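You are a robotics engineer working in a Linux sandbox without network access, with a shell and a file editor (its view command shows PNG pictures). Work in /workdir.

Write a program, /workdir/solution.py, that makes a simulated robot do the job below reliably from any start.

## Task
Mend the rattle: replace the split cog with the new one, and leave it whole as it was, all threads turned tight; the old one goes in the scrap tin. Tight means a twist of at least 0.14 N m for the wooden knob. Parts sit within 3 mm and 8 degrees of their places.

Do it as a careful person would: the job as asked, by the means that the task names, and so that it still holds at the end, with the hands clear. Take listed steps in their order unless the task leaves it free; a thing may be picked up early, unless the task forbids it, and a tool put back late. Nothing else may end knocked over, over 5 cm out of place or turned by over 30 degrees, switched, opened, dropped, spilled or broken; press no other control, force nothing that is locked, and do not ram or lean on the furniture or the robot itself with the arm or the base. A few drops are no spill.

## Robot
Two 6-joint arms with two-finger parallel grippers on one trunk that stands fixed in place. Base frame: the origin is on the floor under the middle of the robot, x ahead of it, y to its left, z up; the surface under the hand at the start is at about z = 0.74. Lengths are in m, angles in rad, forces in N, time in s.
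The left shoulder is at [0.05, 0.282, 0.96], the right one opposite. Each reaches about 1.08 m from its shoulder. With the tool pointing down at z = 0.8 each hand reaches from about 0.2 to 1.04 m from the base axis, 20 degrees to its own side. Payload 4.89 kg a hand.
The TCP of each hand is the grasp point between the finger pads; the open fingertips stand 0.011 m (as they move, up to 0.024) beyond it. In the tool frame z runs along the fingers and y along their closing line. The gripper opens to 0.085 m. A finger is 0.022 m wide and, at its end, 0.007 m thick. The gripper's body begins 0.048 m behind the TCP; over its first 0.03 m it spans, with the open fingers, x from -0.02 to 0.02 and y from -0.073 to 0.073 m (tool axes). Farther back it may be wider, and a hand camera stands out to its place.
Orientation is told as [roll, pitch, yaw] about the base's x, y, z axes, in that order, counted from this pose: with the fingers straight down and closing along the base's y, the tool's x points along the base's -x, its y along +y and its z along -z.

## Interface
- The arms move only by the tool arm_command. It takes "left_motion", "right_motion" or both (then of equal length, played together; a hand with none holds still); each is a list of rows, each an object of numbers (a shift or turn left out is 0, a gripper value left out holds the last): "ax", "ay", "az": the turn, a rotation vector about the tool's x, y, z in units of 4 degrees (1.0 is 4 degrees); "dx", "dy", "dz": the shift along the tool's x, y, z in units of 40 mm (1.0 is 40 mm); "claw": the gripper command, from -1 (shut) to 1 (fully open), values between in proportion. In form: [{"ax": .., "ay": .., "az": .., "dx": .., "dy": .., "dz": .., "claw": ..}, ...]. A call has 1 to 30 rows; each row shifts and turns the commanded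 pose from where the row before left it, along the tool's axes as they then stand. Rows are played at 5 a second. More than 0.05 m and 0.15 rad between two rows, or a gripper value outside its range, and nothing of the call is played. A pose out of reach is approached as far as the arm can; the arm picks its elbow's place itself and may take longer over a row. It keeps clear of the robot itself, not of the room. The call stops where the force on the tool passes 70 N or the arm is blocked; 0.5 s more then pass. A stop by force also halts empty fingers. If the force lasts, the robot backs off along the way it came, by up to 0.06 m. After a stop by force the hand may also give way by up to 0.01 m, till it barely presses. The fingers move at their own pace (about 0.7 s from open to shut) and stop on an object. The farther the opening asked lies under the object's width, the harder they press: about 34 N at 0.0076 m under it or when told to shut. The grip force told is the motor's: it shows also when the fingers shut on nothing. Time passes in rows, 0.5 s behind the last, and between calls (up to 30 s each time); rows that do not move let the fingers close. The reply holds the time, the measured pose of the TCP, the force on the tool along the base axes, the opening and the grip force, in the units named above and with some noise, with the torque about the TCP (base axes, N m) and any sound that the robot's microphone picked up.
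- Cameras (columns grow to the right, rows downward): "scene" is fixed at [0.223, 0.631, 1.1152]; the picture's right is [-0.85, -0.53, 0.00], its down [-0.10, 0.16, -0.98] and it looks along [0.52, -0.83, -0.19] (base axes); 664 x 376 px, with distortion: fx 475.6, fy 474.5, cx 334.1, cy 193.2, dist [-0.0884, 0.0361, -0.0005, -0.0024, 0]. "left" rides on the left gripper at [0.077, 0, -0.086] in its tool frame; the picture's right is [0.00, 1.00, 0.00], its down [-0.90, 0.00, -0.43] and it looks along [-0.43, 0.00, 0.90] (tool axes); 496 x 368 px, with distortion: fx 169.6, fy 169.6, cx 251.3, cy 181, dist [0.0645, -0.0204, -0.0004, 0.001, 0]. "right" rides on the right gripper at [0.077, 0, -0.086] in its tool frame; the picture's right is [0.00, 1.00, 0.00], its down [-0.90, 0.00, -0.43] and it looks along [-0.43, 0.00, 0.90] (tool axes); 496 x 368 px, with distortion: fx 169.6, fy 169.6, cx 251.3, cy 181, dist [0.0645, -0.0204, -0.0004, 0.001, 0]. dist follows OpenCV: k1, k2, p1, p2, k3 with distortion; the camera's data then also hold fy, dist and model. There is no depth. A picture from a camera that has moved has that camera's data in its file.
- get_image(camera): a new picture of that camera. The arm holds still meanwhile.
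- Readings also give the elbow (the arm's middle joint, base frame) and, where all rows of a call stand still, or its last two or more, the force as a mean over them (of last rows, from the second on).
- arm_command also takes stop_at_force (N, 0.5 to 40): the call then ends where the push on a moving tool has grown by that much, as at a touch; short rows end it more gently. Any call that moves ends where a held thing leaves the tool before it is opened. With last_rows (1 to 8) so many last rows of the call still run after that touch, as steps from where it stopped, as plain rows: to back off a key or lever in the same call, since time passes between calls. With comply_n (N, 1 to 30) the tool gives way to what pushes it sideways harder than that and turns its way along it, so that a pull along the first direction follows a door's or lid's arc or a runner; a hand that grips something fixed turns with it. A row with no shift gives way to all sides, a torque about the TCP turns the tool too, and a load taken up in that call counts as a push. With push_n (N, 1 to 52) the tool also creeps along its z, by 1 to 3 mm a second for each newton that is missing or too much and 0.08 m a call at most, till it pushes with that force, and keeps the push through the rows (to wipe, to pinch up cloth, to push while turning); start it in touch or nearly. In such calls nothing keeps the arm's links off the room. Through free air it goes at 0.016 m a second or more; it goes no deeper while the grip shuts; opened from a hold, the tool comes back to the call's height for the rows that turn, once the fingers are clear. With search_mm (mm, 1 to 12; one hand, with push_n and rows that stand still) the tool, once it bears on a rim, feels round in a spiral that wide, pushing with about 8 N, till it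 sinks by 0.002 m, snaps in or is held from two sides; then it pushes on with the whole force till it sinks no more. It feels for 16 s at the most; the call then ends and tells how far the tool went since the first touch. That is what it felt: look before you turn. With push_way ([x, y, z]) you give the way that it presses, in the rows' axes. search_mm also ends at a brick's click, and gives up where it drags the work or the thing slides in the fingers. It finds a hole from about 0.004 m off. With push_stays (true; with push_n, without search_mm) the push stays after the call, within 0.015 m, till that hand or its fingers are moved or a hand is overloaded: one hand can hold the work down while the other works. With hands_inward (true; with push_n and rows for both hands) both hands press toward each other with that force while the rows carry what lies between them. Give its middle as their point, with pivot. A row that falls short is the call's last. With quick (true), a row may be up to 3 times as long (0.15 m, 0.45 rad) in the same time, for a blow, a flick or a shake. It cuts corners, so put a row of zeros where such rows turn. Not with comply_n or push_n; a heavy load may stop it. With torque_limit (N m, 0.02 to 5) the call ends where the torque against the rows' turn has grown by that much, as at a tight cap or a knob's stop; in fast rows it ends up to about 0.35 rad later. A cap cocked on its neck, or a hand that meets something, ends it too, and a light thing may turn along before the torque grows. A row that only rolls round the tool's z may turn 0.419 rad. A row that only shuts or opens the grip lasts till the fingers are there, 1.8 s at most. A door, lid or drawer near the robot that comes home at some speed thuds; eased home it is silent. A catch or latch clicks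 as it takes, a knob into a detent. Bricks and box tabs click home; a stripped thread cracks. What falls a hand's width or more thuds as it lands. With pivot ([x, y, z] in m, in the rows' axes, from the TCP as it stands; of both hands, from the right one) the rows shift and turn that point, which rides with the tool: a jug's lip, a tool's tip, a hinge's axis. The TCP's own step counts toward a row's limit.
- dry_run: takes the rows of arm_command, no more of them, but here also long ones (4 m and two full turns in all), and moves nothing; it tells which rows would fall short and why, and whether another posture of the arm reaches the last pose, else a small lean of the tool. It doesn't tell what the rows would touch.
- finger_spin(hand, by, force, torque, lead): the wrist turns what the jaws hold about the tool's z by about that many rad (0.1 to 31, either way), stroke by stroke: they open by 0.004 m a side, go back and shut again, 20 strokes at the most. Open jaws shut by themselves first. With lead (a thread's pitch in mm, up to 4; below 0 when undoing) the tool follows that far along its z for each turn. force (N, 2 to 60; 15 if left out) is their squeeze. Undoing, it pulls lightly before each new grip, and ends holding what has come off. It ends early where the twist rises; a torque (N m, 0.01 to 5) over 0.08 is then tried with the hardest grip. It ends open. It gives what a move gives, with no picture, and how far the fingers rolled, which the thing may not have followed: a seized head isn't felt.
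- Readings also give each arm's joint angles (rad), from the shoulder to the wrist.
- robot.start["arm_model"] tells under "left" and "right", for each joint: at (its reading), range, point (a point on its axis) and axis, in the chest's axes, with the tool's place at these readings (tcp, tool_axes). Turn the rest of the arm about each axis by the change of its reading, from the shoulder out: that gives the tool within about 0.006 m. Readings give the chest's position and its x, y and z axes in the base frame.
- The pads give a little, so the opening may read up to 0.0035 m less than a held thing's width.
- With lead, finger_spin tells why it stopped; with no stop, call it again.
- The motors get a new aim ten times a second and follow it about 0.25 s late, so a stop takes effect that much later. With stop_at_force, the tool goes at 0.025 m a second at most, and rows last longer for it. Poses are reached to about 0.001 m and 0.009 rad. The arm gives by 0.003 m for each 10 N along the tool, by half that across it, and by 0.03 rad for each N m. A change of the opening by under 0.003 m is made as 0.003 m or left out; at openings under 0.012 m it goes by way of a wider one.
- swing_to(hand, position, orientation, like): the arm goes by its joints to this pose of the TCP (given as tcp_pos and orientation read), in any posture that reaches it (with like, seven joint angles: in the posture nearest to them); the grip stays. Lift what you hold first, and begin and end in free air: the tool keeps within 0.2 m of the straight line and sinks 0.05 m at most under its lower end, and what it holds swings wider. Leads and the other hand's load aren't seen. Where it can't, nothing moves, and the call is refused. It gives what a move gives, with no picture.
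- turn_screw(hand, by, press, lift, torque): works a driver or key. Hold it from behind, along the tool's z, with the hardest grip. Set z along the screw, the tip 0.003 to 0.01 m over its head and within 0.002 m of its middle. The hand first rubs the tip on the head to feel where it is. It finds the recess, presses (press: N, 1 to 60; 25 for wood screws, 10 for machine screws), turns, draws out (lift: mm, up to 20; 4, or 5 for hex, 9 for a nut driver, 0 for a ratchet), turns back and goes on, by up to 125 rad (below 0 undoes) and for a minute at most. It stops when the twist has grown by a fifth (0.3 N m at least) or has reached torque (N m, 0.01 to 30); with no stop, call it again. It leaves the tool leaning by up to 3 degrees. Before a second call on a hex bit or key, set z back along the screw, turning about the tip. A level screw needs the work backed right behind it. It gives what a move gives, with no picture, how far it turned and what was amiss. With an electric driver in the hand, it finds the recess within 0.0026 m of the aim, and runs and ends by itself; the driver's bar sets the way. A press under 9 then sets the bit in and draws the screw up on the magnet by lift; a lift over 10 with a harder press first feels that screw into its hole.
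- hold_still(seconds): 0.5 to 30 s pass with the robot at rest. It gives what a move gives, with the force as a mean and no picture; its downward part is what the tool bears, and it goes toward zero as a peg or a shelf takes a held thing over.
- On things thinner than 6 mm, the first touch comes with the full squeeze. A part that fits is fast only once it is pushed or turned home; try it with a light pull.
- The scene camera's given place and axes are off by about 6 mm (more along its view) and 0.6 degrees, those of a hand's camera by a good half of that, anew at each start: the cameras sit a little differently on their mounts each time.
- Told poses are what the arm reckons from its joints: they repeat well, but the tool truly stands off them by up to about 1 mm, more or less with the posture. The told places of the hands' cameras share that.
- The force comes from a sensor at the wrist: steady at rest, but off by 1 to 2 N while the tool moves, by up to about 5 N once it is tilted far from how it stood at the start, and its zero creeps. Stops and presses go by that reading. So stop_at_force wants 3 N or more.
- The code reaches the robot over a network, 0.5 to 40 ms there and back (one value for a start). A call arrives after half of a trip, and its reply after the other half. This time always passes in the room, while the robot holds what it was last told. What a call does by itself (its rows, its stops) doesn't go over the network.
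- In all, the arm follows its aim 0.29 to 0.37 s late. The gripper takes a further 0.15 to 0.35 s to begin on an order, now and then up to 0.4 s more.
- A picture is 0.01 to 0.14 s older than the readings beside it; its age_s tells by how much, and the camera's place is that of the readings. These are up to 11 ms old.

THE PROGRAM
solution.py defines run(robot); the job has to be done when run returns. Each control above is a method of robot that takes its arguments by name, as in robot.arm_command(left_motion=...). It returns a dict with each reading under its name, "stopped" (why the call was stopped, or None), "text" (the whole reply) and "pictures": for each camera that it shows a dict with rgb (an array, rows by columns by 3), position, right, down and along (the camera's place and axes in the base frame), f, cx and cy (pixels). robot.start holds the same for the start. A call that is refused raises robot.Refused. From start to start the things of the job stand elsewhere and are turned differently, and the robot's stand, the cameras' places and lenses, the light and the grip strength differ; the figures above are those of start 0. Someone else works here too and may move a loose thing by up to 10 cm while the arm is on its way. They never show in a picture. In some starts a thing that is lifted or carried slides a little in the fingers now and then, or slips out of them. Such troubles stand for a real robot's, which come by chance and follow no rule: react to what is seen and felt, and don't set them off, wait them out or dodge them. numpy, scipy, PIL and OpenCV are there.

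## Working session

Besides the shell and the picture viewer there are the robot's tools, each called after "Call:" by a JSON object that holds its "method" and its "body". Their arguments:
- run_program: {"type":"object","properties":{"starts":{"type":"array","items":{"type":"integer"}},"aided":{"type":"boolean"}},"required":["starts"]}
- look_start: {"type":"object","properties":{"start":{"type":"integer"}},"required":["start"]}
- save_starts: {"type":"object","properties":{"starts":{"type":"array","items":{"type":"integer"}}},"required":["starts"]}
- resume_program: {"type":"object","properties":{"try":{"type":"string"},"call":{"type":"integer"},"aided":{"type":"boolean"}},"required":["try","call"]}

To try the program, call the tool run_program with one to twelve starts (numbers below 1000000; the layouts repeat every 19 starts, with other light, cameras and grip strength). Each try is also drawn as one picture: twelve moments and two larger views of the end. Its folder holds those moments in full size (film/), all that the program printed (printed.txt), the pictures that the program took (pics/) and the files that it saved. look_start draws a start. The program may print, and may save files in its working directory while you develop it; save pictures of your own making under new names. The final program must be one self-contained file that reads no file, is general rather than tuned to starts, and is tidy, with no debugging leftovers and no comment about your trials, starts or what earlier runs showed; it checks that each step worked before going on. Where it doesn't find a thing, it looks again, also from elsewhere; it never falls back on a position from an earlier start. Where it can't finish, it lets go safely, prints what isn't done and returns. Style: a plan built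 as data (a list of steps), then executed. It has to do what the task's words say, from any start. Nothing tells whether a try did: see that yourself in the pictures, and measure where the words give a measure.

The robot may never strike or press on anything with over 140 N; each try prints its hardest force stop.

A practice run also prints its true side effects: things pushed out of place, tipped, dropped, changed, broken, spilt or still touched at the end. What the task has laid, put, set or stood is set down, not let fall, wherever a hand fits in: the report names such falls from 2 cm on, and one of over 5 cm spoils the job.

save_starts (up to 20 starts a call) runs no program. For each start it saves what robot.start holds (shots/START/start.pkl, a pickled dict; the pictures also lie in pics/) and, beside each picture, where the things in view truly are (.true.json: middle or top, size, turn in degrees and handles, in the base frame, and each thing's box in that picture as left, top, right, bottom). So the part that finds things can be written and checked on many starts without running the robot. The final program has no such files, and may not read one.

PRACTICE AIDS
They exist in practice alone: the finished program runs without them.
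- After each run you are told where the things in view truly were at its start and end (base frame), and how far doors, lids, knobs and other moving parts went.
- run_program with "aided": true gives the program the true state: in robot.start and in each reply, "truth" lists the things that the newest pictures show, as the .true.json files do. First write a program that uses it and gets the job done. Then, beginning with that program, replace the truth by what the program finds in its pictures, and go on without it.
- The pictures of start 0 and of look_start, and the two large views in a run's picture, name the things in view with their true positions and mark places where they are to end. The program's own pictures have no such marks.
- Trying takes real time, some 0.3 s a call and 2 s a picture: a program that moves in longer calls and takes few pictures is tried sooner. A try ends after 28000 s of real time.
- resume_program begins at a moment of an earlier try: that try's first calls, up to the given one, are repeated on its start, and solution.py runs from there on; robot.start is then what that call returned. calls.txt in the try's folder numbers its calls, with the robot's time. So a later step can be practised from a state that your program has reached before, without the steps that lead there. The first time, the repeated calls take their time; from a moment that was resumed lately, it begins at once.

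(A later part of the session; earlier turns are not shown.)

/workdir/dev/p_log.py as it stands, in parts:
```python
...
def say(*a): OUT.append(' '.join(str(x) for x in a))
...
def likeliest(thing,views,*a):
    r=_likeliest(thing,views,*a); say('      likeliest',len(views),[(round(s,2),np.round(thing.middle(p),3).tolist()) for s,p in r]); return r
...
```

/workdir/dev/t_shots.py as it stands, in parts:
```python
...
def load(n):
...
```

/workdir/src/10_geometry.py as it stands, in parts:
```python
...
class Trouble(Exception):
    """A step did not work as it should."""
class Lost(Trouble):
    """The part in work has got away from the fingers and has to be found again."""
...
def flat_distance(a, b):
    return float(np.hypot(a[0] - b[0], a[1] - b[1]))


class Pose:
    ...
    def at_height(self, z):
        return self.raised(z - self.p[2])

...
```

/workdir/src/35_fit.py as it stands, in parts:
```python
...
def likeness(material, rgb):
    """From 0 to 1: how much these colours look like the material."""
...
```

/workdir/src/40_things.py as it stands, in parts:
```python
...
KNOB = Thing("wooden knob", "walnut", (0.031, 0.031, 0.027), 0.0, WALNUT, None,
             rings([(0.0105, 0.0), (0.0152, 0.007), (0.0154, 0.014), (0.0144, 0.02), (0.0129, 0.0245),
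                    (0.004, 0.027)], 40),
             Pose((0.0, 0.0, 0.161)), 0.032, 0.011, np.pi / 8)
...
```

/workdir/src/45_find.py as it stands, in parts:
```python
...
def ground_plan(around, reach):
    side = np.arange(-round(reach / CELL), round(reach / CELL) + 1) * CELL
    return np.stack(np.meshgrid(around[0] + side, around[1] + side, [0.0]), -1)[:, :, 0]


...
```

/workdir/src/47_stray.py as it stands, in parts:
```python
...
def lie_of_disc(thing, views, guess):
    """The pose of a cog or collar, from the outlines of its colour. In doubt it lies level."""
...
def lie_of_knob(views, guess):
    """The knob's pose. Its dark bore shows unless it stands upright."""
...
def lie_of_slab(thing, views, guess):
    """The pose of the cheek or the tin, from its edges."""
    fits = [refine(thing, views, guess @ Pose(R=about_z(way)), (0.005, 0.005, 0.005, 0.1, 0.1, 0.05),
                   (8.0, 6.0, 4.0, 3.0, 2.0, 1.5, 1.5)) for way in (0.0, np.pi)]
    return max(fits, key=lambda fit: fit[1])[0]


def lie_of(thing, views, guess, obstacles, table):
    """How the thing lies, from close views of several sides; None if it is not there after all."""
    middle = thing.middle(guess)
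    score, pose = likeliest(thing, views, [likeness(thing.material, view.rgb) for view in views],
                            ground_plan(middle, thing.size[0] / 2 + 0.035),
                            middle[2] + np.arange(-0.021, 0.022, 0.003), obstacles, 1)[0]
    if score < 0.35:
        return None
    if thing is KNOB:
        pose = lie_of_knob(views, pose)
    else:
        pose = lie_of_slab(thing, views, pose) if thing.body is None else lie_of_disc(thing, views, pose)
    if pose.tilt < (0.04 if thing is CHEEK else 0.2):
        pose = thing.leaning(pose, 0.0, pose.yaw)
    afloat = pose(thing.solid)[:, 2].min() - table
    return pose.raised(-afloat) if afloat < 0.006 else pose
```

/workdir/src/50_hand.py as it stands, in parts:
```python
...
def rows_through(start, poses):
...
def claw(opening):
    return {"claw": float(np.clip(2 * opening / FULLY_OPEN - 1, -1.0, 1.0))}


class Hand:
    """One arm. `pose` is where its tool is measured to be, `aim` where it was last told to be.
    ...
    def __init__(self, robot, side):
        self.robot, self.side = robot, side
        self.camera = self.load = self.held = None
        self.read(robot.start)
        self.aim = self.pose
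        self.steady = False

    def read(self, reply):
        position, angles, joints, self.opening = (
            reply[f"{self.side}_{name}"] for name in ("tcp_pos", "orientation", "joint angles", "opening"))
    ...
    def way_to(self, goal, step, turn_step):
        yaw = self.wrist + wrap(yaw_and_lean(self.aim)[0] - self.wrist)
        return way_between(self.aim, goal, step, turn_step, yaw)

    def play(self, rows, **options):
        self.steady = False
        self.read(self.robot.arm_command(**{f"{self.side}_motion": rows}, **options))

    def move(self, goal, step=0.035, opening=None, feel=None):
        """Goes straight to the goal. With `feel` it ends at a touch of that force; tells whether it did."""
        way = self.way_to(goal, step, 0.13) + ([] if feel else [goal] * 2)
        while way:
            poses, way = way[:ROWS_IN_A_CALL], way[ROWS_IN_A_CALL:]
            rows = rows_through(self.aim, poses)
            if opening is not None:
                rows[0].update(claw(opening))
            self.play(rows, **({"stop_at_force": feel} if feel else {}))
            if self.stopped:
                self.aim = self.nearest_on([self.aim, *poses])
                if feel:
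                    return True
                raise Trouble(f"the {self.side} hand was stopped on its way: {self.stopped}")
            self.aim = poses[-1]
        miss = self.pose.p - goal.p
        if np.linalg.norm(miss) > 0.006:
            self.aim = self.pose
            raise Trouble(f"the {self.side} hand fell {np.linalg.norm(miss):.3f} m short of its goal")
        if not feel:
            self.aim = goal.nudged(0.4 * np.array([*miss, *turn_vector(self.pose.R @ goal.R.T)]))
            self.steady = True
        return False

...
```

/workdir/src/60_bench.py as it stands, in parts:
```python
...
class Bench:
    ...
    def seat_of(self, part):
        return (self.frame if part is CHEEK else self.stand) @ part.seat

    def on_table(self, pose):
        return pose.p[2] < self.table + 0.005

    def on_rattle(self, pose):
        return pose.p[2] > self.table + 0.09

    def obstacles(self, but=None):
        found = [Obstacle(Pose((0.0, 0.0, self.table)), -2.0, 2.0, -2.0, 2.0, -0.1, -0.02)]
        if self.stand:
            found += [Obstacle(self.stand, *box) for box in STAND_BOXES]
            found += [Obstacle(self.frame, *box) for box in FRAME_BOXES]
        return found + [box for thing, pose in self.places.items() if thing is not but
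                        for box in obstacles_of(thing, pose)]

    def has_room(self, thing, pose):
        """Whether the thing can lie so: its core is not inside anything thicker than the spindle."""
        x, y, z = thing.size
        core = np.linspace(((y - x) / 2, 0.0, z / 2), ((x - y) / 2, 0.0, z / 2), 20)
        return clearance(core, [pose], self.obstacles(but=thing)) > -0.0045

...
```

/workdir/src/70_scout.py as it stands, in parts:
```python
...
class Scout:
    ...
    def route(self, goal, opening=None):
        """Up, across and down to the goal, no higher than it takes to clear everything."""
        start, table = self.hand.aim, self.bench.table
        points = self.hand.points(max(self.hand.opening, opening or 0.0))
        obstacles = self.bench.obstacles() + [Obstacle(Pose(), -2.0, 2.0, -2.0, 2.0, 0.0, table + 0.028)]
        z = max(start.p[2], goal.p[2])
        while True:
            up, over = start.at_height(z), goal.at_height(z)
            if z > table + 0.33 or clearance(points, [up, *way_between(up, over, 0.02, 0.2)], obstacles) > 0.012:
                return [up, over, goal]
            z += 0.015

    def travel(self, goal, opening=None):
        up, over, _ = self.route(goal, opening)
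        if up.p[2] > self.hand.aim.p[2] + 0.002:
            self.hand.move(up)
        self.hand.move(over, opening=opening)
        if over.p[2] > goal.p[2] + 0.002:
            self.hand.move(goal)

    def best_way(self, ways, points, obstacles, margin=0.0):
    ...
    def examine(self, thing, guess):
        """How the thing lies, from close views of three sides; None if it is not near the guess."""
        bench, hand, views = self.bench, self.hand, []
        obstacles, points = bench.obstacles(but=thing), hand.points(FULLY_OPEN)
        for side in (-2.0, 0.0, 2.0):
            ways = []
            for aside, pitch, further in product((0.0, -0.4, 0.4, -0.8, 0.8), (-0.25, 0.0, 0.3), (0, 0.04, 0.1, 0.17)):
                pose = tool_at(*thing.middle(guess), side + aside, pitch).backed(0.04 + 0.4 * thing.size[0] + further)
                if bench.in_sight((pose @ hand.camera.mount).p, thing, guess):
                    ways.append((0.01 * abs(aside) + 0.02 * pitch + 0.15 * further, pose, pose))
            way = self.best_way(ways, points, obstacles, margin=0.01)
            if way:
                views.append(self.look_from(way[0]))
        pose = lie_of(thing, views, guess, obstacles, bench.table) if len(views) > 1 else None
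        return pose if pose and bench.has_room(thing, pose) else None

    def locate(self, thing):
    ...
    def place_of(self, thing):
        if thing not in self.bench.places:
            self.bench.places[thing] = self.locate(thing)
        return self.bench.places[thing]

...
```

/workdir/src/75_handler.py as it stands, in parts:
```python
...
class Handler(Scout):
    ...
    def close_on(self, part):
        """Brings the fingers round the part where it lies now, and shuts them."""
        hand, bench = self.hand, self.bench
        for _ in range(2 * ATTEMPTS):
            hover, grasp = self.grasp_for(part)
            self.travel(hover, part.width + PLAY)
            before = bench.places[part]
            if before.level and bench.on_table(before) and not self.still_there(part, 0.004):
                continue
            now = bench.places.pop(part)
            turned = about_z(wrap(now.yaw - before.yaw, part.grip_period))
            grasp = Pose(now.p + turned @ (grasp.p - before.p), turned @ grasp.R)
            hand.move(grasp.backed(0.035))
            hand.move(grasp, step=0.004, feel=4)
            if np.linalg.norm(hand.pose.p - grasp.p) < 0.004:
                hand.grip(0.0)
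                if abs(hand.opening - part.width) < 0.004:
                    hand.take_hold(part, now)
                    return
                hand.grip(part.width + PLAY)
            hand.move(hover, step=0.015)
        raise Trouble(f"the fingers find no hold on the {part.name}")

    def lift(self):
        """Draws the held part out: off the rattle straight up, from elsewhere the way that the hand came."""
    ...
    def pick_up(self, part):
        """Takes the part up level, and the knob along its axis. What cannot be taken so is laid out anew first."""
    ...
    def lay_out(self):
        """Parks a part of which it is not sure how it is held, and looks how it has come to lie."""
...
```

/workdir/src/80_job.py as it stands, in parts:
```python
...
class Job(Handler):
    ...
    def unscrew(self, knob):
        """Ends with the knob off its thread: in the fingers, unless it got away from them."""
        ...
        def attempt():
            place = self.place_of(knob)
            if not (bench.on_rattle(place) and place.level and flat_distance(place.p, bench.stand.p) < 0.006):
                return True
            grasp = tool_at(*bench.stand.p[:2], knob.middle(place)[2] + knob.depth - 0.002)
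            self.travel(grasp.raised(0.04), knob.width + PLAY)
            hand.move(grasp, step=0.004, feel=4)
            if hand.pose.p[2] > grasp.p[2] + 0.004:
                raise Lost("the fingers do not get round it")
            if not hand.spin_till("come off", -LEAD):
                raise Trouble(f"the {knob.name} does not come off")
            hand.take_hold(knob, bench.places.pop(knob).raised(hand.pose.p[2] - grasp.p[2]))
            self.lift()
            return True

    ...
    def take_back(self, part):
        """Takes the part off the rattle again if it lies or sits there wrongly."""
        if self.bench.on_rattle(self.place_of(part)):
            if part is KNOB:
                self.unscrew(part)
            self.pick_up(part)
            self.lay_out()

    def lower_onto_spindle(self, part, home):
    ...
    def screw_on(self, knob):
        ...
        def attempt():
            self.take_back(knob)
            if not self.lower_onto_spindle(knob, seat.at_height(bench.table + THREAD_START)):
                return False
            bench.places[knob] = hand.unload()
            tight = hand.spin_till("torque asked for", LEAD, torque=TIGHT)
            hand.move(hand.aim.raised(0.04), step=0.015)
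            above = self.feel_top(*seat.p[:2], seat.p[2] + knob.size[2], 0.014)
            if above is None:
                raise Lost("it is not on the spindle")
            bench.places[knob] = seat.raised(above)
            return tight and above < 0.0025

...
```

Call:
{"method": "run_program", "body": {"starts": [52,56,57,12,0,9], "aided": true}}

```text
start 52: the program ran to its end; ended at 373 s after 102 calls; force stops 0; side effects: none; picture: runs/018_start52/film.png
truly, at the start (base frame, m): rattle frame middle [0.7, 0.039, 0.864], turned -90.0 degrees; rattle tongue middle [0.7, 0.018, 0.863], turned -90.0 degrees; cog middle [0.679, -0.145, 0.753], turned 116.0 degrees; top cheek middle [0.7, 0.039, 0.884], turned -90.0 degrees; brass collar middle [0.7, 0.095, 0.893], turned -90.0 degrees; wooden knob middle [0.7, 0.095, 0.914], turned -90.0 degrees; split cog middle [0.7, 0.095, 0.864], turned -90.0 degrees; scrap tin top [0.68, -0.29, 0.744], turned -90.0 degrees; rattle handle middle [0.7, 0.095, 0.831], turned -90.0 degrees; scrap tin middle [0.68, -0.29, 0.754], turned -90.0 degrees; leaflet middle [0.918, 0.032, 0.873], turned -110.0 degrees
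truly, at the end (base frame, m): rattle frame middle [0.7, 0.039, 0.864], turned -90.0 degrees; rattle tongue middle [0.7, 0.017, 0.863], turned -90.0 degrees; cog middle [0.679, -0.145, 0.753], turned 116.0 degrees; top cheek middle [0.711, 0.426, 0.745], turned -180.0 degrees; brass collar middle [0.629, 0.286, 0.745], turned -90.0 degrees; wooden knob middle [0.648, 0.206, 0.753], turned -114.0 degrees; split cog middle [0.677, -0.285, 0.757], turned -180.0 degrees; scrap tin top [0.68, -0.29, 0.744], turned -90.0 degrees; scrap tin middle [0.68, -0.29, 0.754], turned -90.0 degrees; rattle handle middle [0.7, 0.095, 0.831], turned -88.0 degrees; leaflet middle [0.918, 0.032, 0.873], turned -110.0 degrees
Could not fit the new cog: the left hand fell 0.021 m short of its goal.
Not done: fit the new cog; fit the top cheek; fit the collar; screw the knob on tight; take the hand away
Could not withdraw either: the left hand fell 0.121 m short of its goal.

start 56: the program ran to its end; ended at 827 s after 275 calls; force stops 0; side effects: none; picture: runs/018_start56/film.png
truly, at the start (base frame, m): rattle frame middle [0.75, 0.139, 0.864], turned -90.0 degrees; cog middle [0.823, -0.028, 0.753], turned 171.0 degrees; top cheek middle [0.75, 0.139, 0.884], turned -90.0 degrees; brass collar middle [0.75, 0.195, 0.893], turned -90.0 degrees; wooden knob middle [0.75, 0.195, 0.914], turned -90.0 degrees; split cog middle [0.75, 0.195, 0.864], turned -90.0 degrees; scrap tin top [0.636, 0.018, 0.744], turned 30.0 degrees; scrap tin middle [0.636, 0.018, 0.754], turned 30.0 degrees; rattle handle middle [0.75, 0.195, 0.831], turned -90.0 degrees
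truly, at the end (base frame, m): rattle frame middle [0.75, 0.139, 0.864], turned -89.0 degrees; rattle tongue middle [0.75, 0.118, 0.863], turned -89.0 degrees; cog middle [0.75, 0.195, 0.864], turned -89.0 degrees; top cheek middle [0.75, 0.139, 0.884], turned -90.0 degrees; brass collar middle [0.749, 0.195, 0.893], turned -89.0 degrees; wooden knob middle [0.75, 0.195, 0.914], turned -70.0 degrees; split cog middle [0.637, 0.018, 0.757], turned -135.0 degrees; scrap tin top [0.636, 0.018, 0.744], turned 30.0 degrees; rattle handle middle [0.75, 0.195, 0.831], turned -89.0 degrees; scrap tin middle [0.636, 0.018, 0.754], turned 30.0 degrees
Lost the split cog (it slipped out of the fingers); looking for it.
The rattle is mended.

start 57: the program ran to its end; ended at 768 s after 230 calls; force stops 0; side effects: none; picture: runs/018_start57/film.png
truly, at the start (base frame, m): rattle frame middle [0.7, 0.039, 0.864], turned -90.0 degrees; rattle tongue middle [0.7, 0.018, 0.863], turned -90.0 degrees; cog middle [0.663, -0.143, 0.753], turned 172.0 degrees; top cheek middle [0.7, 0.039, 0.884], turned -90.0 degrees; brass collar middle [0.7, 0.095, 0.893], turned -90.0 degrees; wooden knob middle [0.7, 0.095, 0.914], turned -90.0 degrees; split cog middle [0.7, 0.095, 0.864], turned -90.0 degrees; scrap tin top [0.68, -0.29, 0.744], turned -90.0 degrees; scrap tin middle [0.68, -0.29, 0.754], turned -90.0 degrees; rattle handle middle [0.7, 0.095, 0.831], turned -90.0 degrees
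truly, at the end (base frame, m): rattle frame middle [0.7, 0.04, 0.864], turned -90.0 degrees; rattle tongue middle [0.7, 0.019, 0.863], turned -90.0 degrees; cog middle [0.7, 0.095, 0.864], turned -90.0 degrees; top cheek middle [0.7, 0.039, 0.884], turned -90.0 degrees; brass collar middle [0.7, 0.095, 0.893], turned -89.0 degrees; wooden knob middle [0.7, 0.095, 0.914], turned -111.0 degrees; split cog middle [0.681, -0.287, 0.757], turned 158.0 degrees; scrap tin top [0.68, -0.29, 0.744], turned -90.0 degrees; rattle handle middle [0.7, 0.095, 0.831], turned -89.0 degrees
Lost the top cheek (it slipped out of the fingers); looking for it.
The rattle is mended.

start 12: the program ran to its end; ended at 744 s after 221 calls; force stops 0; side effects: none; picture: runs/018_start12/film.png
truly, at the start (base frame, m): rattle frame middle [0.65, 0.139, 0.864], turned -90.0 degrees; rattle tongue middle [0.65, 0.118, 0.863], turned -90.0 degrees; cog middle [0.575, 0.31, 0.753], turned -77.0 degrees; top cheek middle [0.65, 0.139, 0.884], turned -90.0 degrees; brass collar middle [0.65, 0.195, 0.893], turned -90.0 degrees; wooden knob middle [0.65, 0.195, 0.914], turned -90.0 degrees; split cog middle [0.65, 0.195, 0.864], turned -90.0 degrees; scrap tin top [0.63, -0.19, 0.744], turned -90.0 degrees; rattle handle middle [0.65, 0.195, 0.831], turned -90.0 degrees
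truly, at the end (base frame, m): rattle frame middle [0.65, 0.139, 0.864], turned -89.0 degrees; rattle tongue middle [0.65, 0.118, 0.863], turned -89.0 degrees; cog middle [0.65, 0.195, 0.864], turned 1.0 degrees; top cheek middle [0.65, 0.139, 0.884], turned -89.0 degrees; brass collar middle [0.65, 0.195, 0.893], turned -90.0 degrees; wooden knob middle [0.65, 0.195, 0.914], turned -81.0 degrees; split cog middle [0.63, -0.189, 0.757], turned -180.0 degrees; scrap tin top [0.63, -0.19, 0.744], turned -90.0 degrees; rattle handle middle [0.65, 0.195, 0.831], turned -88.0 degrees
Lost the top cheek (it slipped out of the fingers); looking for it.
The rattle is mended.

start 0: the program ran to its end; ended at 671 s after 187 calls; force stops 0; side effects: none; picture: runs/018_start0/film.png
truly, at the start (base frame, m): rattle frame middle [0.7, 0.039, 0.864], turned -90.0 degrees; rattle tongue middle [0.7, 0.018, 0.863], turned -90.0 degrees; cog middle [0.663, -0.143, 0.753], turned 171.0 degrees; top cheek middle [0.7, 0.039, 0.884], turned -90.0 degrees; brass collar middle [0.7, 0.095, 0.893], turned -90.0 degrees; wooden knob middle [0.7, 0.095, 0.914], turned -90.0 degrees; split cog middle [0.7, 0.095, 0.864], turned -90.0 degrees; scrap tin top [0.68, -0.29, 0.744], turned -90.0 degrees; rattle handle middle [0.7, 0.095, 0.831], turned -90.0 degrees; scrap tin middle [0.68, -0.29, 0.754], turned -90.0 degrees
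truly, at the end (base frame, m): rattle frame middle [0.7, 0.039, 0.864], turned -90.0 degrees; rattle tongue middle [0.7, 0.018, 0.863], turned -90.0 degrees; cog middle [0.701, 0.095, 0.864], turned -90.0 degrees; top cheek middle [0.7, 0.039, 0.884], turned -91.0 degrees; brass collar middle [0.701, 0.095, 0.893], turned -90.0 degrees; wooden knob middle [0.7, 0.095, 0.914], turned -123.0 degrees; split cog middle [0.679, -0.289, 0.757], turned 158.0 degrees; scrap tin top [0.68, -0.29, 0.744], turned -90.0 degrees; rattle handle middle [0.7, 0.095, 0.831], turned -89.0 degrees
The rattle is mended.

start 9: the program ran to its end; ended at 673 s after 180 calls; force stops 0; side effects: none; picture: runs/018_start9/film.png
truly, at the start (base frame, m): rattle frame middle [0.75, 0.139, 0.864], turned -90.0 degrees; rattle tongue middle [0.75, 0.118, 0.863], turned -90.0 degrees; cog middle [0.871, 0.173, 0.753], turned -36.0 degrees; top cheek middle [0.75, 0.139, 0.884], turned -90.0 degrees; brass collar middle [0.75, 0.195, 0.893], turned -90.0 degrees; wooden knob middle [0.75, 0.195, 0.914], turned -90.0 degrees; split cog middle [0.75, 0.195, 0.864], turned -90.0 degrees; scrap tin top [0.73, -0.19, 0.744], turned -90.0 degrees; scrap tin middle [0.73, -0.19, 0.754], turned -90.0 degrees; rattle handle middle [0.75, 0.195, 0.831], turned -90.0 degrees
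truly, at the end (base frame, m): rattle frame middle [0.75, 0.139, 0.864], turned -90.0 degrees; rattle tongue middle [0.75, 0.118, 0.863], turned -90.0 degrees; cog middle [0.75, 0.195, 0.864], turned 0.0 degrees; top cheek middle [0.75, 0.139, 0.884], turned -90.0 degrees; brass collar middle [0.75, 0.195, 0.893], turned -88.0 degrees; wooden knob middle [0.75, 0.195, 0.914], turned -81.0 degrees; split cog middle [0.731, -0.188, 0.757], turned 180.0 degrees; scrap tin top [0.73, -0.19, 0.744], turned -90.0 degrees; rattle handle middle [0.75, 0.195, 0.831], turned -88.0 degrees
The rattle is mended.
```

```bash
cd /workdir && cut -c1-220 runs/018_start52/trace.txt | grep -v finger_spin; tail -12 runs/018_start52/calls.txt | cut -c1-400
```

```text
== move the idle hand out of the way  #0 t=0.0 cpu 0
== find the rattle  #1 t=2.9 cpu 0
      surveyed top cheek [(0.61, [0.704, 0.04])] [0.41, 0.31, 0.24, 0.21] other [0.31]
== measure the rattle  #18 t=17.8 cpu 1
    #32 arm_command {'stop_at_force': 3} p [0.7045, 0.04, 0.9133] F [-0.5, 0.7, 0.9] w 0.0204 ['touch']
   feel_top 0.0
   stand [700.0, 95.4, 739.9] -90.24 leaflet ([916.1, 31.3, 739.9], -111) [0.918, 0.032, 0.873] -110.0
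== find the scrap tin  #33 t=45.6 cpu 2
      surveyed scrap tin [(0.89, [0.677, -0.284])] [0.86, 0.82, 0.79, 0.75] other [0.22]
== find the new cog  #33 t=45.6 cpu 3
      surveyed new cog [(0.98, [0.678, -0.144])] [0.97, 0.95, 0.93, 0.92] other []
== unscrew the knob  #33 t=45.6 cpu 4
== set the knob aside  #41 t=270.2 cpu 4
    #46 arm_command {'stop_at_force': 3} p [0.6486, 0.2055, 0.7645] F [-0.6, 0.4, 0.7] w 0.032 ['touch']
== set the collar aside  #48 t=286.5 cpu 5
      grasp yaw 0 pitch 0 at [0.7, 0.095, 0.913] # 49
    #60 arm_command {'stop_at_force': 3} p [0.6293, 0.2856, 0.7657] F [-0.4, 0.6, 0.7] w 0.0279 ['touch']
== set the top cheek aside  #62 t=311.4 cpu 6
      grasp yaw 90 pitch 0 at [0.7, 0.039, 0.901] # 63
    #74 arm_command {'stop_at_force': 3} p [0.7109, 0.4256, 0.7628] F [-1.0, 0.1, 0.3] w 0.048 ['touch']
== put the split cog in the scrap tin  #76 t=339.0 cpu 6
      grasp yaw 90 pitch 0 at [0.7, 0.095, 0.876] # 77
      sight scrap tin [(0.87, 5.9)]
   still scrap tin True ('shift', [3.1, -5.0, 0.0]) err [0.2, 0.5, -0.1] tilt 0/0 pic 9
    #97 arm_command {'stop_at_force': 3} p [0.6742, -0.2846, 0.7739] F [0.4, 0.0, 0.1] w 0.0497 ['touch']
== fit the new cog  #99 t=369.4 cpu 8
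    #100 arm_command {} p [0.6737, -0.2837, 0.9388] F [0.1, -0.1, -0.6] w 0.0628 ['left hand out of reach, approached as far as the arm can: row 4 (row 4: joint 3 at its end (1 is at the shoulder); short by 0.022 m and 0
!! Could not fit the new cog: the left hand fell 0.021 m short of its goal.
!! Not done: fit the new cog; fit the top cheek; fit the collar; screw the knob on tight; take the hand away
    #102 arm_command {} p [0.673, -0.2825, 0.9488] F [0.2, -0.3, -0.7] w 0.0757 ['left hand out of reach, approached as far as the arm can: row 1 (row 1: joint 3 at its end (1 is at the shoulder); short by 0.022 m and 0.
!! Could not withdraw either: the left hand fell 0.121 m short of its goal.
end 102 373.1 cpu 8 dry 21
91 355.3 s dry_run
92 355.4 s dry_run
93 359.3 s arm_command
94 361.0 s arm_command
95 361.0 s get_image
96 362.7 s arm_command
97 366.2 s arm_command
98 367.5 s arm_command
99 369.4 s arm_command
100 370.9 s arm_command
101 372.1 s arm_command
102 373.1 s arm_command
```

```bash
cd /workdir && for s in 56 57 12; do echo "--- $s"; grep -A14 '!! Lost' runs/018_start$s/trace.txt | cut -c1-220;  done; grep -h 'feel_top\|^end\|sight\|frame' runs/018_*/trace.txt | cut -c1-150 | sort | head -80
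```

```text
--- 56
!! Lost the split cog (it slipped out of the fingers); looking for it.
      sight scrap tin [(0.95, 0.8)]
   still scrap tin True ('shift', [0.3, -0.7, 0.0]) err [0.3, 1.0, 0.5] tilt 0/0 pic 9
      likeliest 9 [(0.81, [0.749, 0.197, 0.87]), (0.22, [0.841, 0.147, 0.78]), (0.17, [0.836, 0.092, 0.795])]
      likeliest 3 [(0.72, [0.749, 0.197, 0.87])]
   examine split cog guess [0.749, 0.197, 0.87] -> [0.747, 0.199, 0.876] err [-3.1, 3.6, 11.9] tilt 86/0 pic 22 # 122
      grasp yaw -58 pitch -24 at [0.744, 0.203, 0.887] # 123
    #134 arm_command {'stop_at_force': 3} p [0.784, 0.3754, 0.7786] F [-0.3, 2.3, -6.2] w 0.052 ['touch']
      likeliest 3 [(0.83, [0.77, 0.363, 0.774])]
   examine split cog guess [0.78, 0.366, 0.753] -> [0.77, 0.361, 0.766] err [-0.4, 0.5, 1.1] tilt 90/90 pic 25 # 146
   laid out
      grasp yaw 66 pitch -24 at [0.768, 0.356, 0.783] # 147
    #160 arm_command {'stop_at_force': 3} p [0.7869, 0.3806, 0.7621] F [-0.4, 1.8, -5.9] w 0.0496 ['touch']
      likeliest 3 [(0.93, [0.781, 0.365, 0.759])]
   examine split cog guess [0.781, 0.365, 0.753] -> [0.78, 0.364, 0.753] err [0.1, 0.4, 0.5] tilt 0/180 pic 28 # 173
--- 57
!! Lost the top cheek (it slipped out of the fingers); looking for it.
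      likeliest 9 [(0.94, [0.709, 0.423, 0.75]), (0.59, [0.659, 0.423, 0.75]), (0.57, [0.759, 0.423, 0.75])]
      likeliest 3 [(0.96, [0.709, 0.426, 0.747])]
   examine top cheek guess [0.709, 0.423, 0.75] -> [0.71, 0.426, 0.745] err [-0.4, -0.0, 0.4] tilt 0/0 pic 27 # 165
   frame -0.08 true -90.0
      grasp yaw 0 pitch 0 at [0.71, 0.426, 0.762] # 169
      sight top cheek [(0.97, 0.3)]
   still top cheek True ('shift', [-0.3, 0.1, 0.0]) err [-0.7, 0.1, 0.4] tilt 0/0 pic 29
   load top cheek slid [-0.2, -0.0, -0.6] [-0.0, -4.0, 2.5] err [0.1, -0.5, 0.2] tilt 1/0 pic 30
    #183 arm_command {'stop_at_force': 5} p [0.7, 0.0393, 0.9005] F [-0.7, 0.6, 2.1] w 0.048 ['touch']
      sight top cheek [(0.84, 0.7)]
== fit the collar  #186 t=526.3 cpu 12
      grasp yaw 0 pitch 0 at [0.63, 0.285, 0.765] # 187
      sight brass collar [(0.84, 0.5)]
   still brass collar True ('shift', [-0.5, 0.2, -0.0]) err [-0.1, 0.4, -0.1] tilt 0/0 pic 32
--- 12
!! Lost the top cheek (it slipped out of the fingers); looking for it.
      likeliest 9 [(0.92, [0.599, 0.547, 0.75]), (0.58, [0.549, 0.547, 0.75]), (0.56, [0.649, 0.55, 0.75])]
      likeliest 3 [(0.96, [0.599, 0.55, 0.75])]
   examine top cheek guess [0.599, 0.547, 0.75] -> [0.599, 0.55, 0.746] err [-0.4, -0.2, 0.9] tilt 0/0 pic 27 # 157
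   frame 0.3 true -90.0
      grasp yaw 2 pitch 0 at [0.599, 0.55, 0.763] # 161
      sight top cheek [(0.94, 0.2)]
   still top cheek True ('shift', [0.1, 0.1, -0.0]) err [-0.3, -0.1, 0.9] tilt 0/0 pic 29
   load top cheek slid [-0.3, 0.1, 2.4] [0.0, -2.0, 1.4] err [0.0, 0.3, 1.9] tilt 0/0 pic 30
    #174 arm_command {'stop_at_force': 5} p [0.6497, 0.1391, 0.9054] F [-0.1, 0.5, 0.6] w 0.0479 ['touch']
      sight top cheek [(0.9, 0.3)]
== fit the collar  #177 t=509.4 cpu 11
      grasp yaw 23 pitch 0 at [0.679, 0.305, 0.765] # 178
      sight brass collar [(0.74, 0.8)]
   still brass collar True ('shift', [0.8, 0.3, -0.0]) err [-0.4, 0.2, 0.4] tilt 0/0 pic 32
      sight brass collar [(0.45, 0.5)]
      sight brass collar [(0.57, 0.6)]
      sight brass collar [(0.6, 0.4)]
      sight brass collar [(0.61, 0.8)]
      sight brass collar [(0.62, 1.3)]
      sight brass collar [(0.71, 0.5)]
      sight brass collar [(0.74, 0.8)]
      sight brass collar [(0.78, 0.8)]
      sight brass collar [(0.83, 0.5)]
      sight brass collar [(0.84, 0.5)]
      sight new cog [(0.49, 0.3)]
      sight new cog [(0.64, 0.4)]
      sight new cog [(0.66, 0.4)]
      sight new cog [(0.66, 0.5)]
      sight new cog [(0.68, 0.6)]
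      sight new cog [(0.76, 0.7)]
      sight new cog [(0.95, 0.2)]
      sight new cog [(0.96, 0.5)]
      sight new cog [(0.97, 0.1)]
      sight new cog [(0.98, 0.7)]
      sight scrap tin [(0.67, 0.3)]
      sight scrap tin [(0.7, 0.8)]
      sight scrap tin [(0.79, 1.1)]
      sight scrap tin [(0.82, 2.4)]
      sight scrap tin [(0.83, 1.8)]
      sight scrap tin [(0.87, 5.9)]
      sight scrap tin [(0.95, 0.8)]
      sight split cog [(0.83, 0.4)]
      sight top cheek [(0.79, 0.2)]
      sight top cheek [(0.83, 0.4)]
      sight top cheek [(0.84, 0.5)]
      sight top cheek [(0.84, 0.7)]
      sight top cheek [(0.9, 0.3)]
      sight top cheek [(0.91, 0.0)]
      sight top cheek [(0.94, 0.2)]
      sight top cheek [(0.94, 0.7)]
      sight top cheek [(0.95, 0.5)]
      sight top cheek [(0.97, 0.3)]
      sight top cheek [(0.98, 0.3)]
      sight top cheek [(1.0, 0.2)]
      sight wooden knob [(0.6, 2.6)]
      sight wooden knob [(0.66, 2.0)]
      sight wooden knob [(0.71, 0.6)]
      sight wooden knob [(0.73, 2.7)]
      sight wooden knob [(0.8, 0.7)]
   feel_top -0.1
   feel_top -0.5
   feel_top -1.0
   feel_top -1.1
   feel_top -1.3
   feel_top -1.6
   feel_top -1.6
   feel_top 0.0
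   feel_top 0.1
   feel_top 0.4
   feel_top 0.5
   frame -0.08 true -90.0
   frame -0.1 true -90.0
   frame -0.12 true -90.0
   frame -0.41 true -90.0
   frame -0.42 true -90.0
   frame 0.04 true -90.0
   frame 0.08 true -90.0
   frame 0.12 true -90.0
   frame 0.14 true -90.0
   frame 0.3 true -90.0
   frame 0.4 true -90.0
   frame 0.4 true -90.0
end 102 373.1 cpu 8 dry 21
end 180 673.0 cpu 10 dry 27
end 187 671.1 cpu 11 dry 30
end 221 743.8 cpu 13 dry 26
end 230 768.0 cpu 14 dry 34
end 275 826.9 cpu 15 dry 37
```

View /workdir/runs/018_start52/film.png

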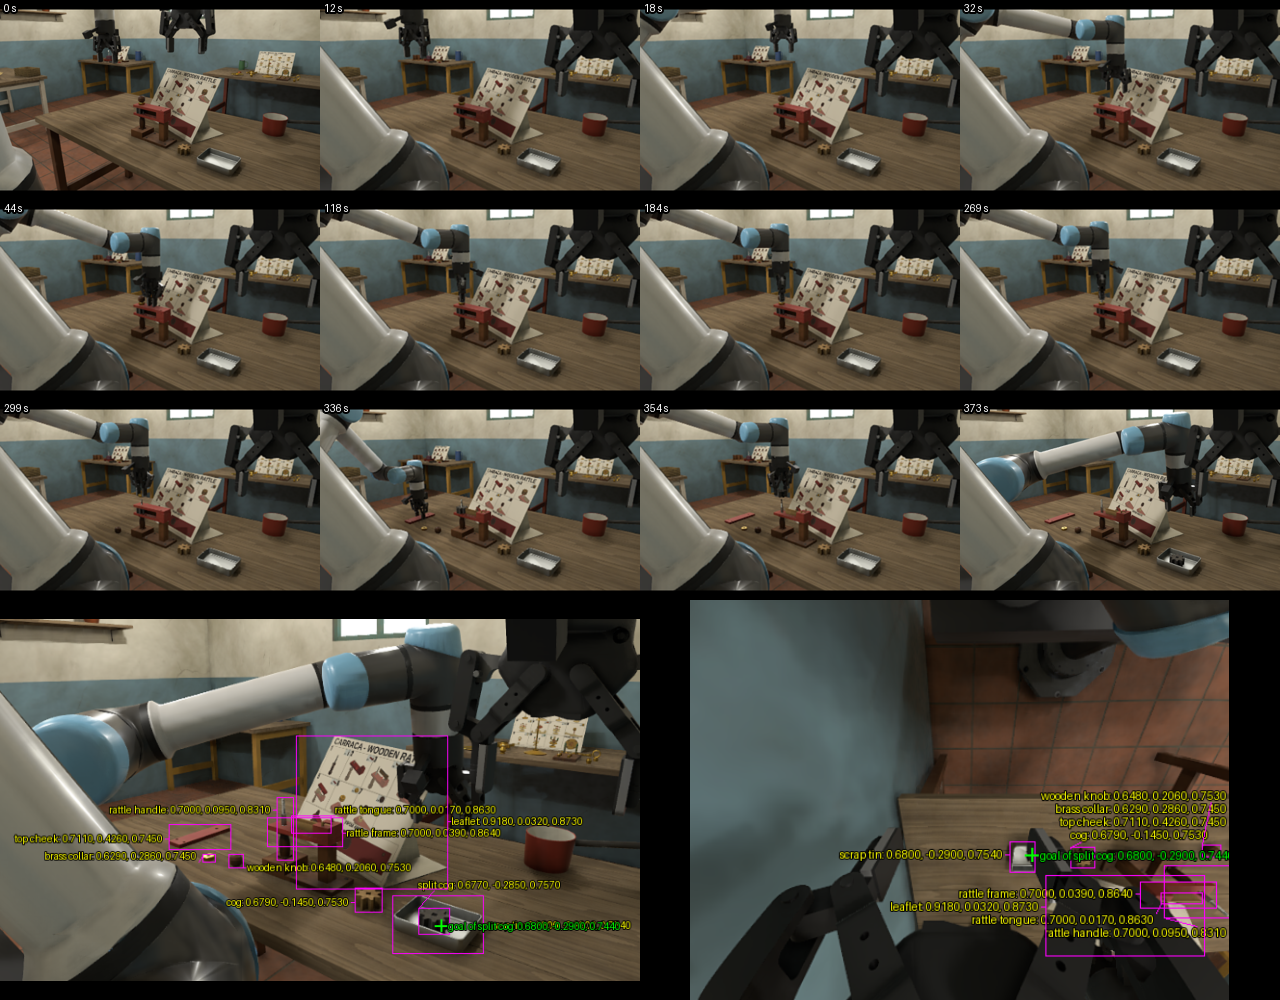

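```bash
cd /workdir && cat > dev/sub.py <<'E'
def sub(f,a,b):
    f='/workdir/'+f; s=open(f).read(); assert s.count(a)==1,(f,a,s.count(a)); open(f,'w').write(s.replace(a,b))
E
python - <<'E'
import sys; sys.path.insert(0,'dev')
from sub import sub
sub('src/70_scout.py','''        z = max(start.p[2], goal.p[2])
        while True:
            up, over = start.at_height(z), goal.at_height(z)
''','''        z = min(start.p[2], goal.p[2])
        while True:
            up, over = (pose.at_height(max(z, pose.p[2])) for pose in (start, goal))
''')
sub('src/70_scout.py','''            self.hand.move(up)
        self.hand.move(over, opening=opening)
        if over.p[2] > goal.p[2] + 0.002:
            self.hand.move(goal)
''','''            self.hand.move(up, slack=0.05)
        if over.p[2] > goal.p[2]:
            self.hand.move(over, opening=opening, slack=0.05)
        self.hand.move(goal, opening=opening)
''')
sub('src/50_hand.py','''    def move(self, goal, step=0.035, opening=None, feel=None):
        """Goes straight to the goal. With `feel` it ends at a touch of that force; tells whether it did."""''','''    def move(self, goal, step=0.035, opening=None, feel=None, slack=0.0):
        """Goes straight to the goal, or as near as it can within `slack`.

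        With `feel` it ends at a touch of that force, and tells whether it did.
        """''')
sub('src/50_hand.py','''            self.aim = self.pose
            raise Trouble(f"the {self.side} hand fell {np.linalg.norm(miss):.3f} m short of its goal")
        if not feel:
''','''            self.aim = self.pose
            if np.linalg.norm(miss) > slack:
                raise Trouble(f"the {self.side} hand fell {np.linalg.norm(miss):.3f} m short of its goal")
        elif not feel:
''')
sub('src/47_stray.py','''def lie_of(thing, views, guess, obstacles, table):
    """How the thing lies, from close views of several sides; None if it is not there after all."""
    middle = thing.middle(guess)
    score, pose = likeliest(thing, views, [likeness(thing.material, view.rgb) for view in views],
                            ground_plan(middle, thing.size[0] / 2 + 0.035),
                            middle[2] + np.arange(-0.021, 0.022, 0.003), obstacles, 1)[0]
    if score < 0.35:
        return None
    if thing is KNOB:
        pose = lie_of_knob(views, pose)
    else:
        pose = lie_of_slab(thing, views, pose) if thing.body is None else lie_of_disc(thing, views, pose)
''','''def pinpoint(thing, views, guess, obstacles):
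    """The level pose near the guess on which close views agree best; None if the thing is not there."""
    middle = thing.middle(guess)
    score, pose = likeliest(thing, views, [likeness(thing.material, view.rgb) for view in views],
                            ground_plan(middle, thing.size[0] / 2 + 0.035),
                            middle[2] + np.arange(-0.021, 0.022, 0.003), obstacles, 1)[0]
    return pose if score > 0.35 else None


def lie_of(thing, views, guess, table):
    """How a loose thing lies, from close views of several sides."""
    if thing is KNOB:
        pose = lie_of_knob(views, guess)
    else:
        pose = lie_of_slab(thing, views, guess) if thing.body is None else lie_of_disc(thing, views, guess)
''')
sub('src/70_scout.py','''        pose = lie_of(thing, views, guess, obstacles, bench.table) if len(views) > 1 else None
        return pose if pose and bench.has_room(thing, pose) else None
''','''        pose = pinpoint(thing, views, guess, obstacles) if len(views) > 1 else None
        if pose is None:
            return None
        if thing.body is not None and bench.on_spindle(pose):
            seat = bench.seat_of(thing)
            return seat if pose.p[2] < seat.p[2] + 0.013 else seat.at_height(pose.p[2])
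        pose = lie_of(thing, views, pose, bench.table)
        return pose if bench.has_room(thing, pose) else None
''')
sub('src/60_bench.py','''    def obstacles(self''','''    def on_spindle(self, pose):
        return self.on_rattle(pose) and flat_distance(pose.p, self.stand.p) < 0.008

    def obstacles(self''')
sub('src/80_job.py','''            if not (bench.on_rattle(place) and place.level and flat_distance(place.p, bench.stand.p) < 0.006):
''','''            if not bench.on_spindle(place):
''')
sub('src/80_job.py','''        """Takes the part off the rattle again if it lies or sits there wrongly."""
        if self.bench.on_rattle(self.place_of(part)):
            if part is KNOB:
                self.unscrew(part)
            self.pick_up(part)
            self.lay_out()
''','''        """Lays the part out on the table if it has come to lie or sit anywhere else."""
        if part is KNOB:
            self.unscrew(part)
        if not self.hand.load and not self.bench.on_table(self.place_of(part)):
            self.close_on(part)
            self.lift()
        if self.hand.load:
            self.lay_out()
''')
sub('src/80_job.py','return tight and above < 0.0025','return tight and above < 0.001')
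sub('src/60_bench.py','''    def on_table(self, pose):
        return pose.p[2] < self.table + 0.005
''','''    def on_table(self, pose):
        return pose.level and pose.p[2] < self.table + 0.005
''')
sub('src/75_handler.py','if before.level and bench.on_table(before) and not','if bench.on_table(before) and not')
E
cat > dev/p_inject.py <<'E'

# ======== development only: made-up mishaps, to exercise the recovery
def inject():
    st={}
    def rng(job):
        if 'rng' not in st:
            s=job.robot.start; st['rng']=np.random.default_rng(int(abs(s['left_tcp_pos'][0]*1e4+s['left_tcp_pos'][1]*1e5))+SEED)
            steps=['set the knob aside','set the collar aside','set the top cheek aside','put the split cog in the scrap tin','fit the new cog','fit the top cheek','fit the collar','screw the knob on tight']
            st['when']=set(st['rng'].choice(steps,NDROP,replace=False,p=np.array(WEIGHT)/sum(WEIGHT))); say('INJECT',sorted(map(str,st['when'])))
        return st['rng']
    _move=Hand.move
    def move(hand,goal,step=0.035,opening=None,feel=None,slack=0.0):
        job=STATE.get('job')
        if job and hand.load and not feel:
            r=rng(job)
            if STATE['step'] in st['when']:
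                if 'left' not in st: st['left']=r.choice([r.uniform(0,0.03),r.uniform(0,0.12),r.uniform(0.05,0.25)]); st['gone']=0
                d=np.linalg.norm(goal.p-hand.aim.p)
                if d>st['left'] or (st['gone']>0.05 and d<0.04 and goal.p[2]<hand.aim.p[2]):
                    way=hand.way_to(goal,step,0.13); k=min(int(len(way)*min(st['left']/d,1)),len(way)-1,25)
                    rows=rows_through(hand.aim,way[:k+3]); rows[k].update(claw(hand.load.width+0.02)); part=hand.load
                    hand.load=hand.held=None; hand.play(rows); hand.aim=hand.pose
                    st['when'].discard(STATE['step']); del st['left']; say('DROP',part.name,'at',np.round(hand.pose.p,3).tolist(),'#',STATE['n'])
                    raise Lost('made-up slip')
                st['left']-=d; st['gone']+=d
        return _move(hand,goal,step,opening,feel,slack)
    Hand.move=move
SEED=0; NDROP=3; WEIGHT=[1,1,1,1,1,1,1,1]
inject()
E
python dev/mk.py '' p_log.py p_inject.py
```

```text
(no output)
```

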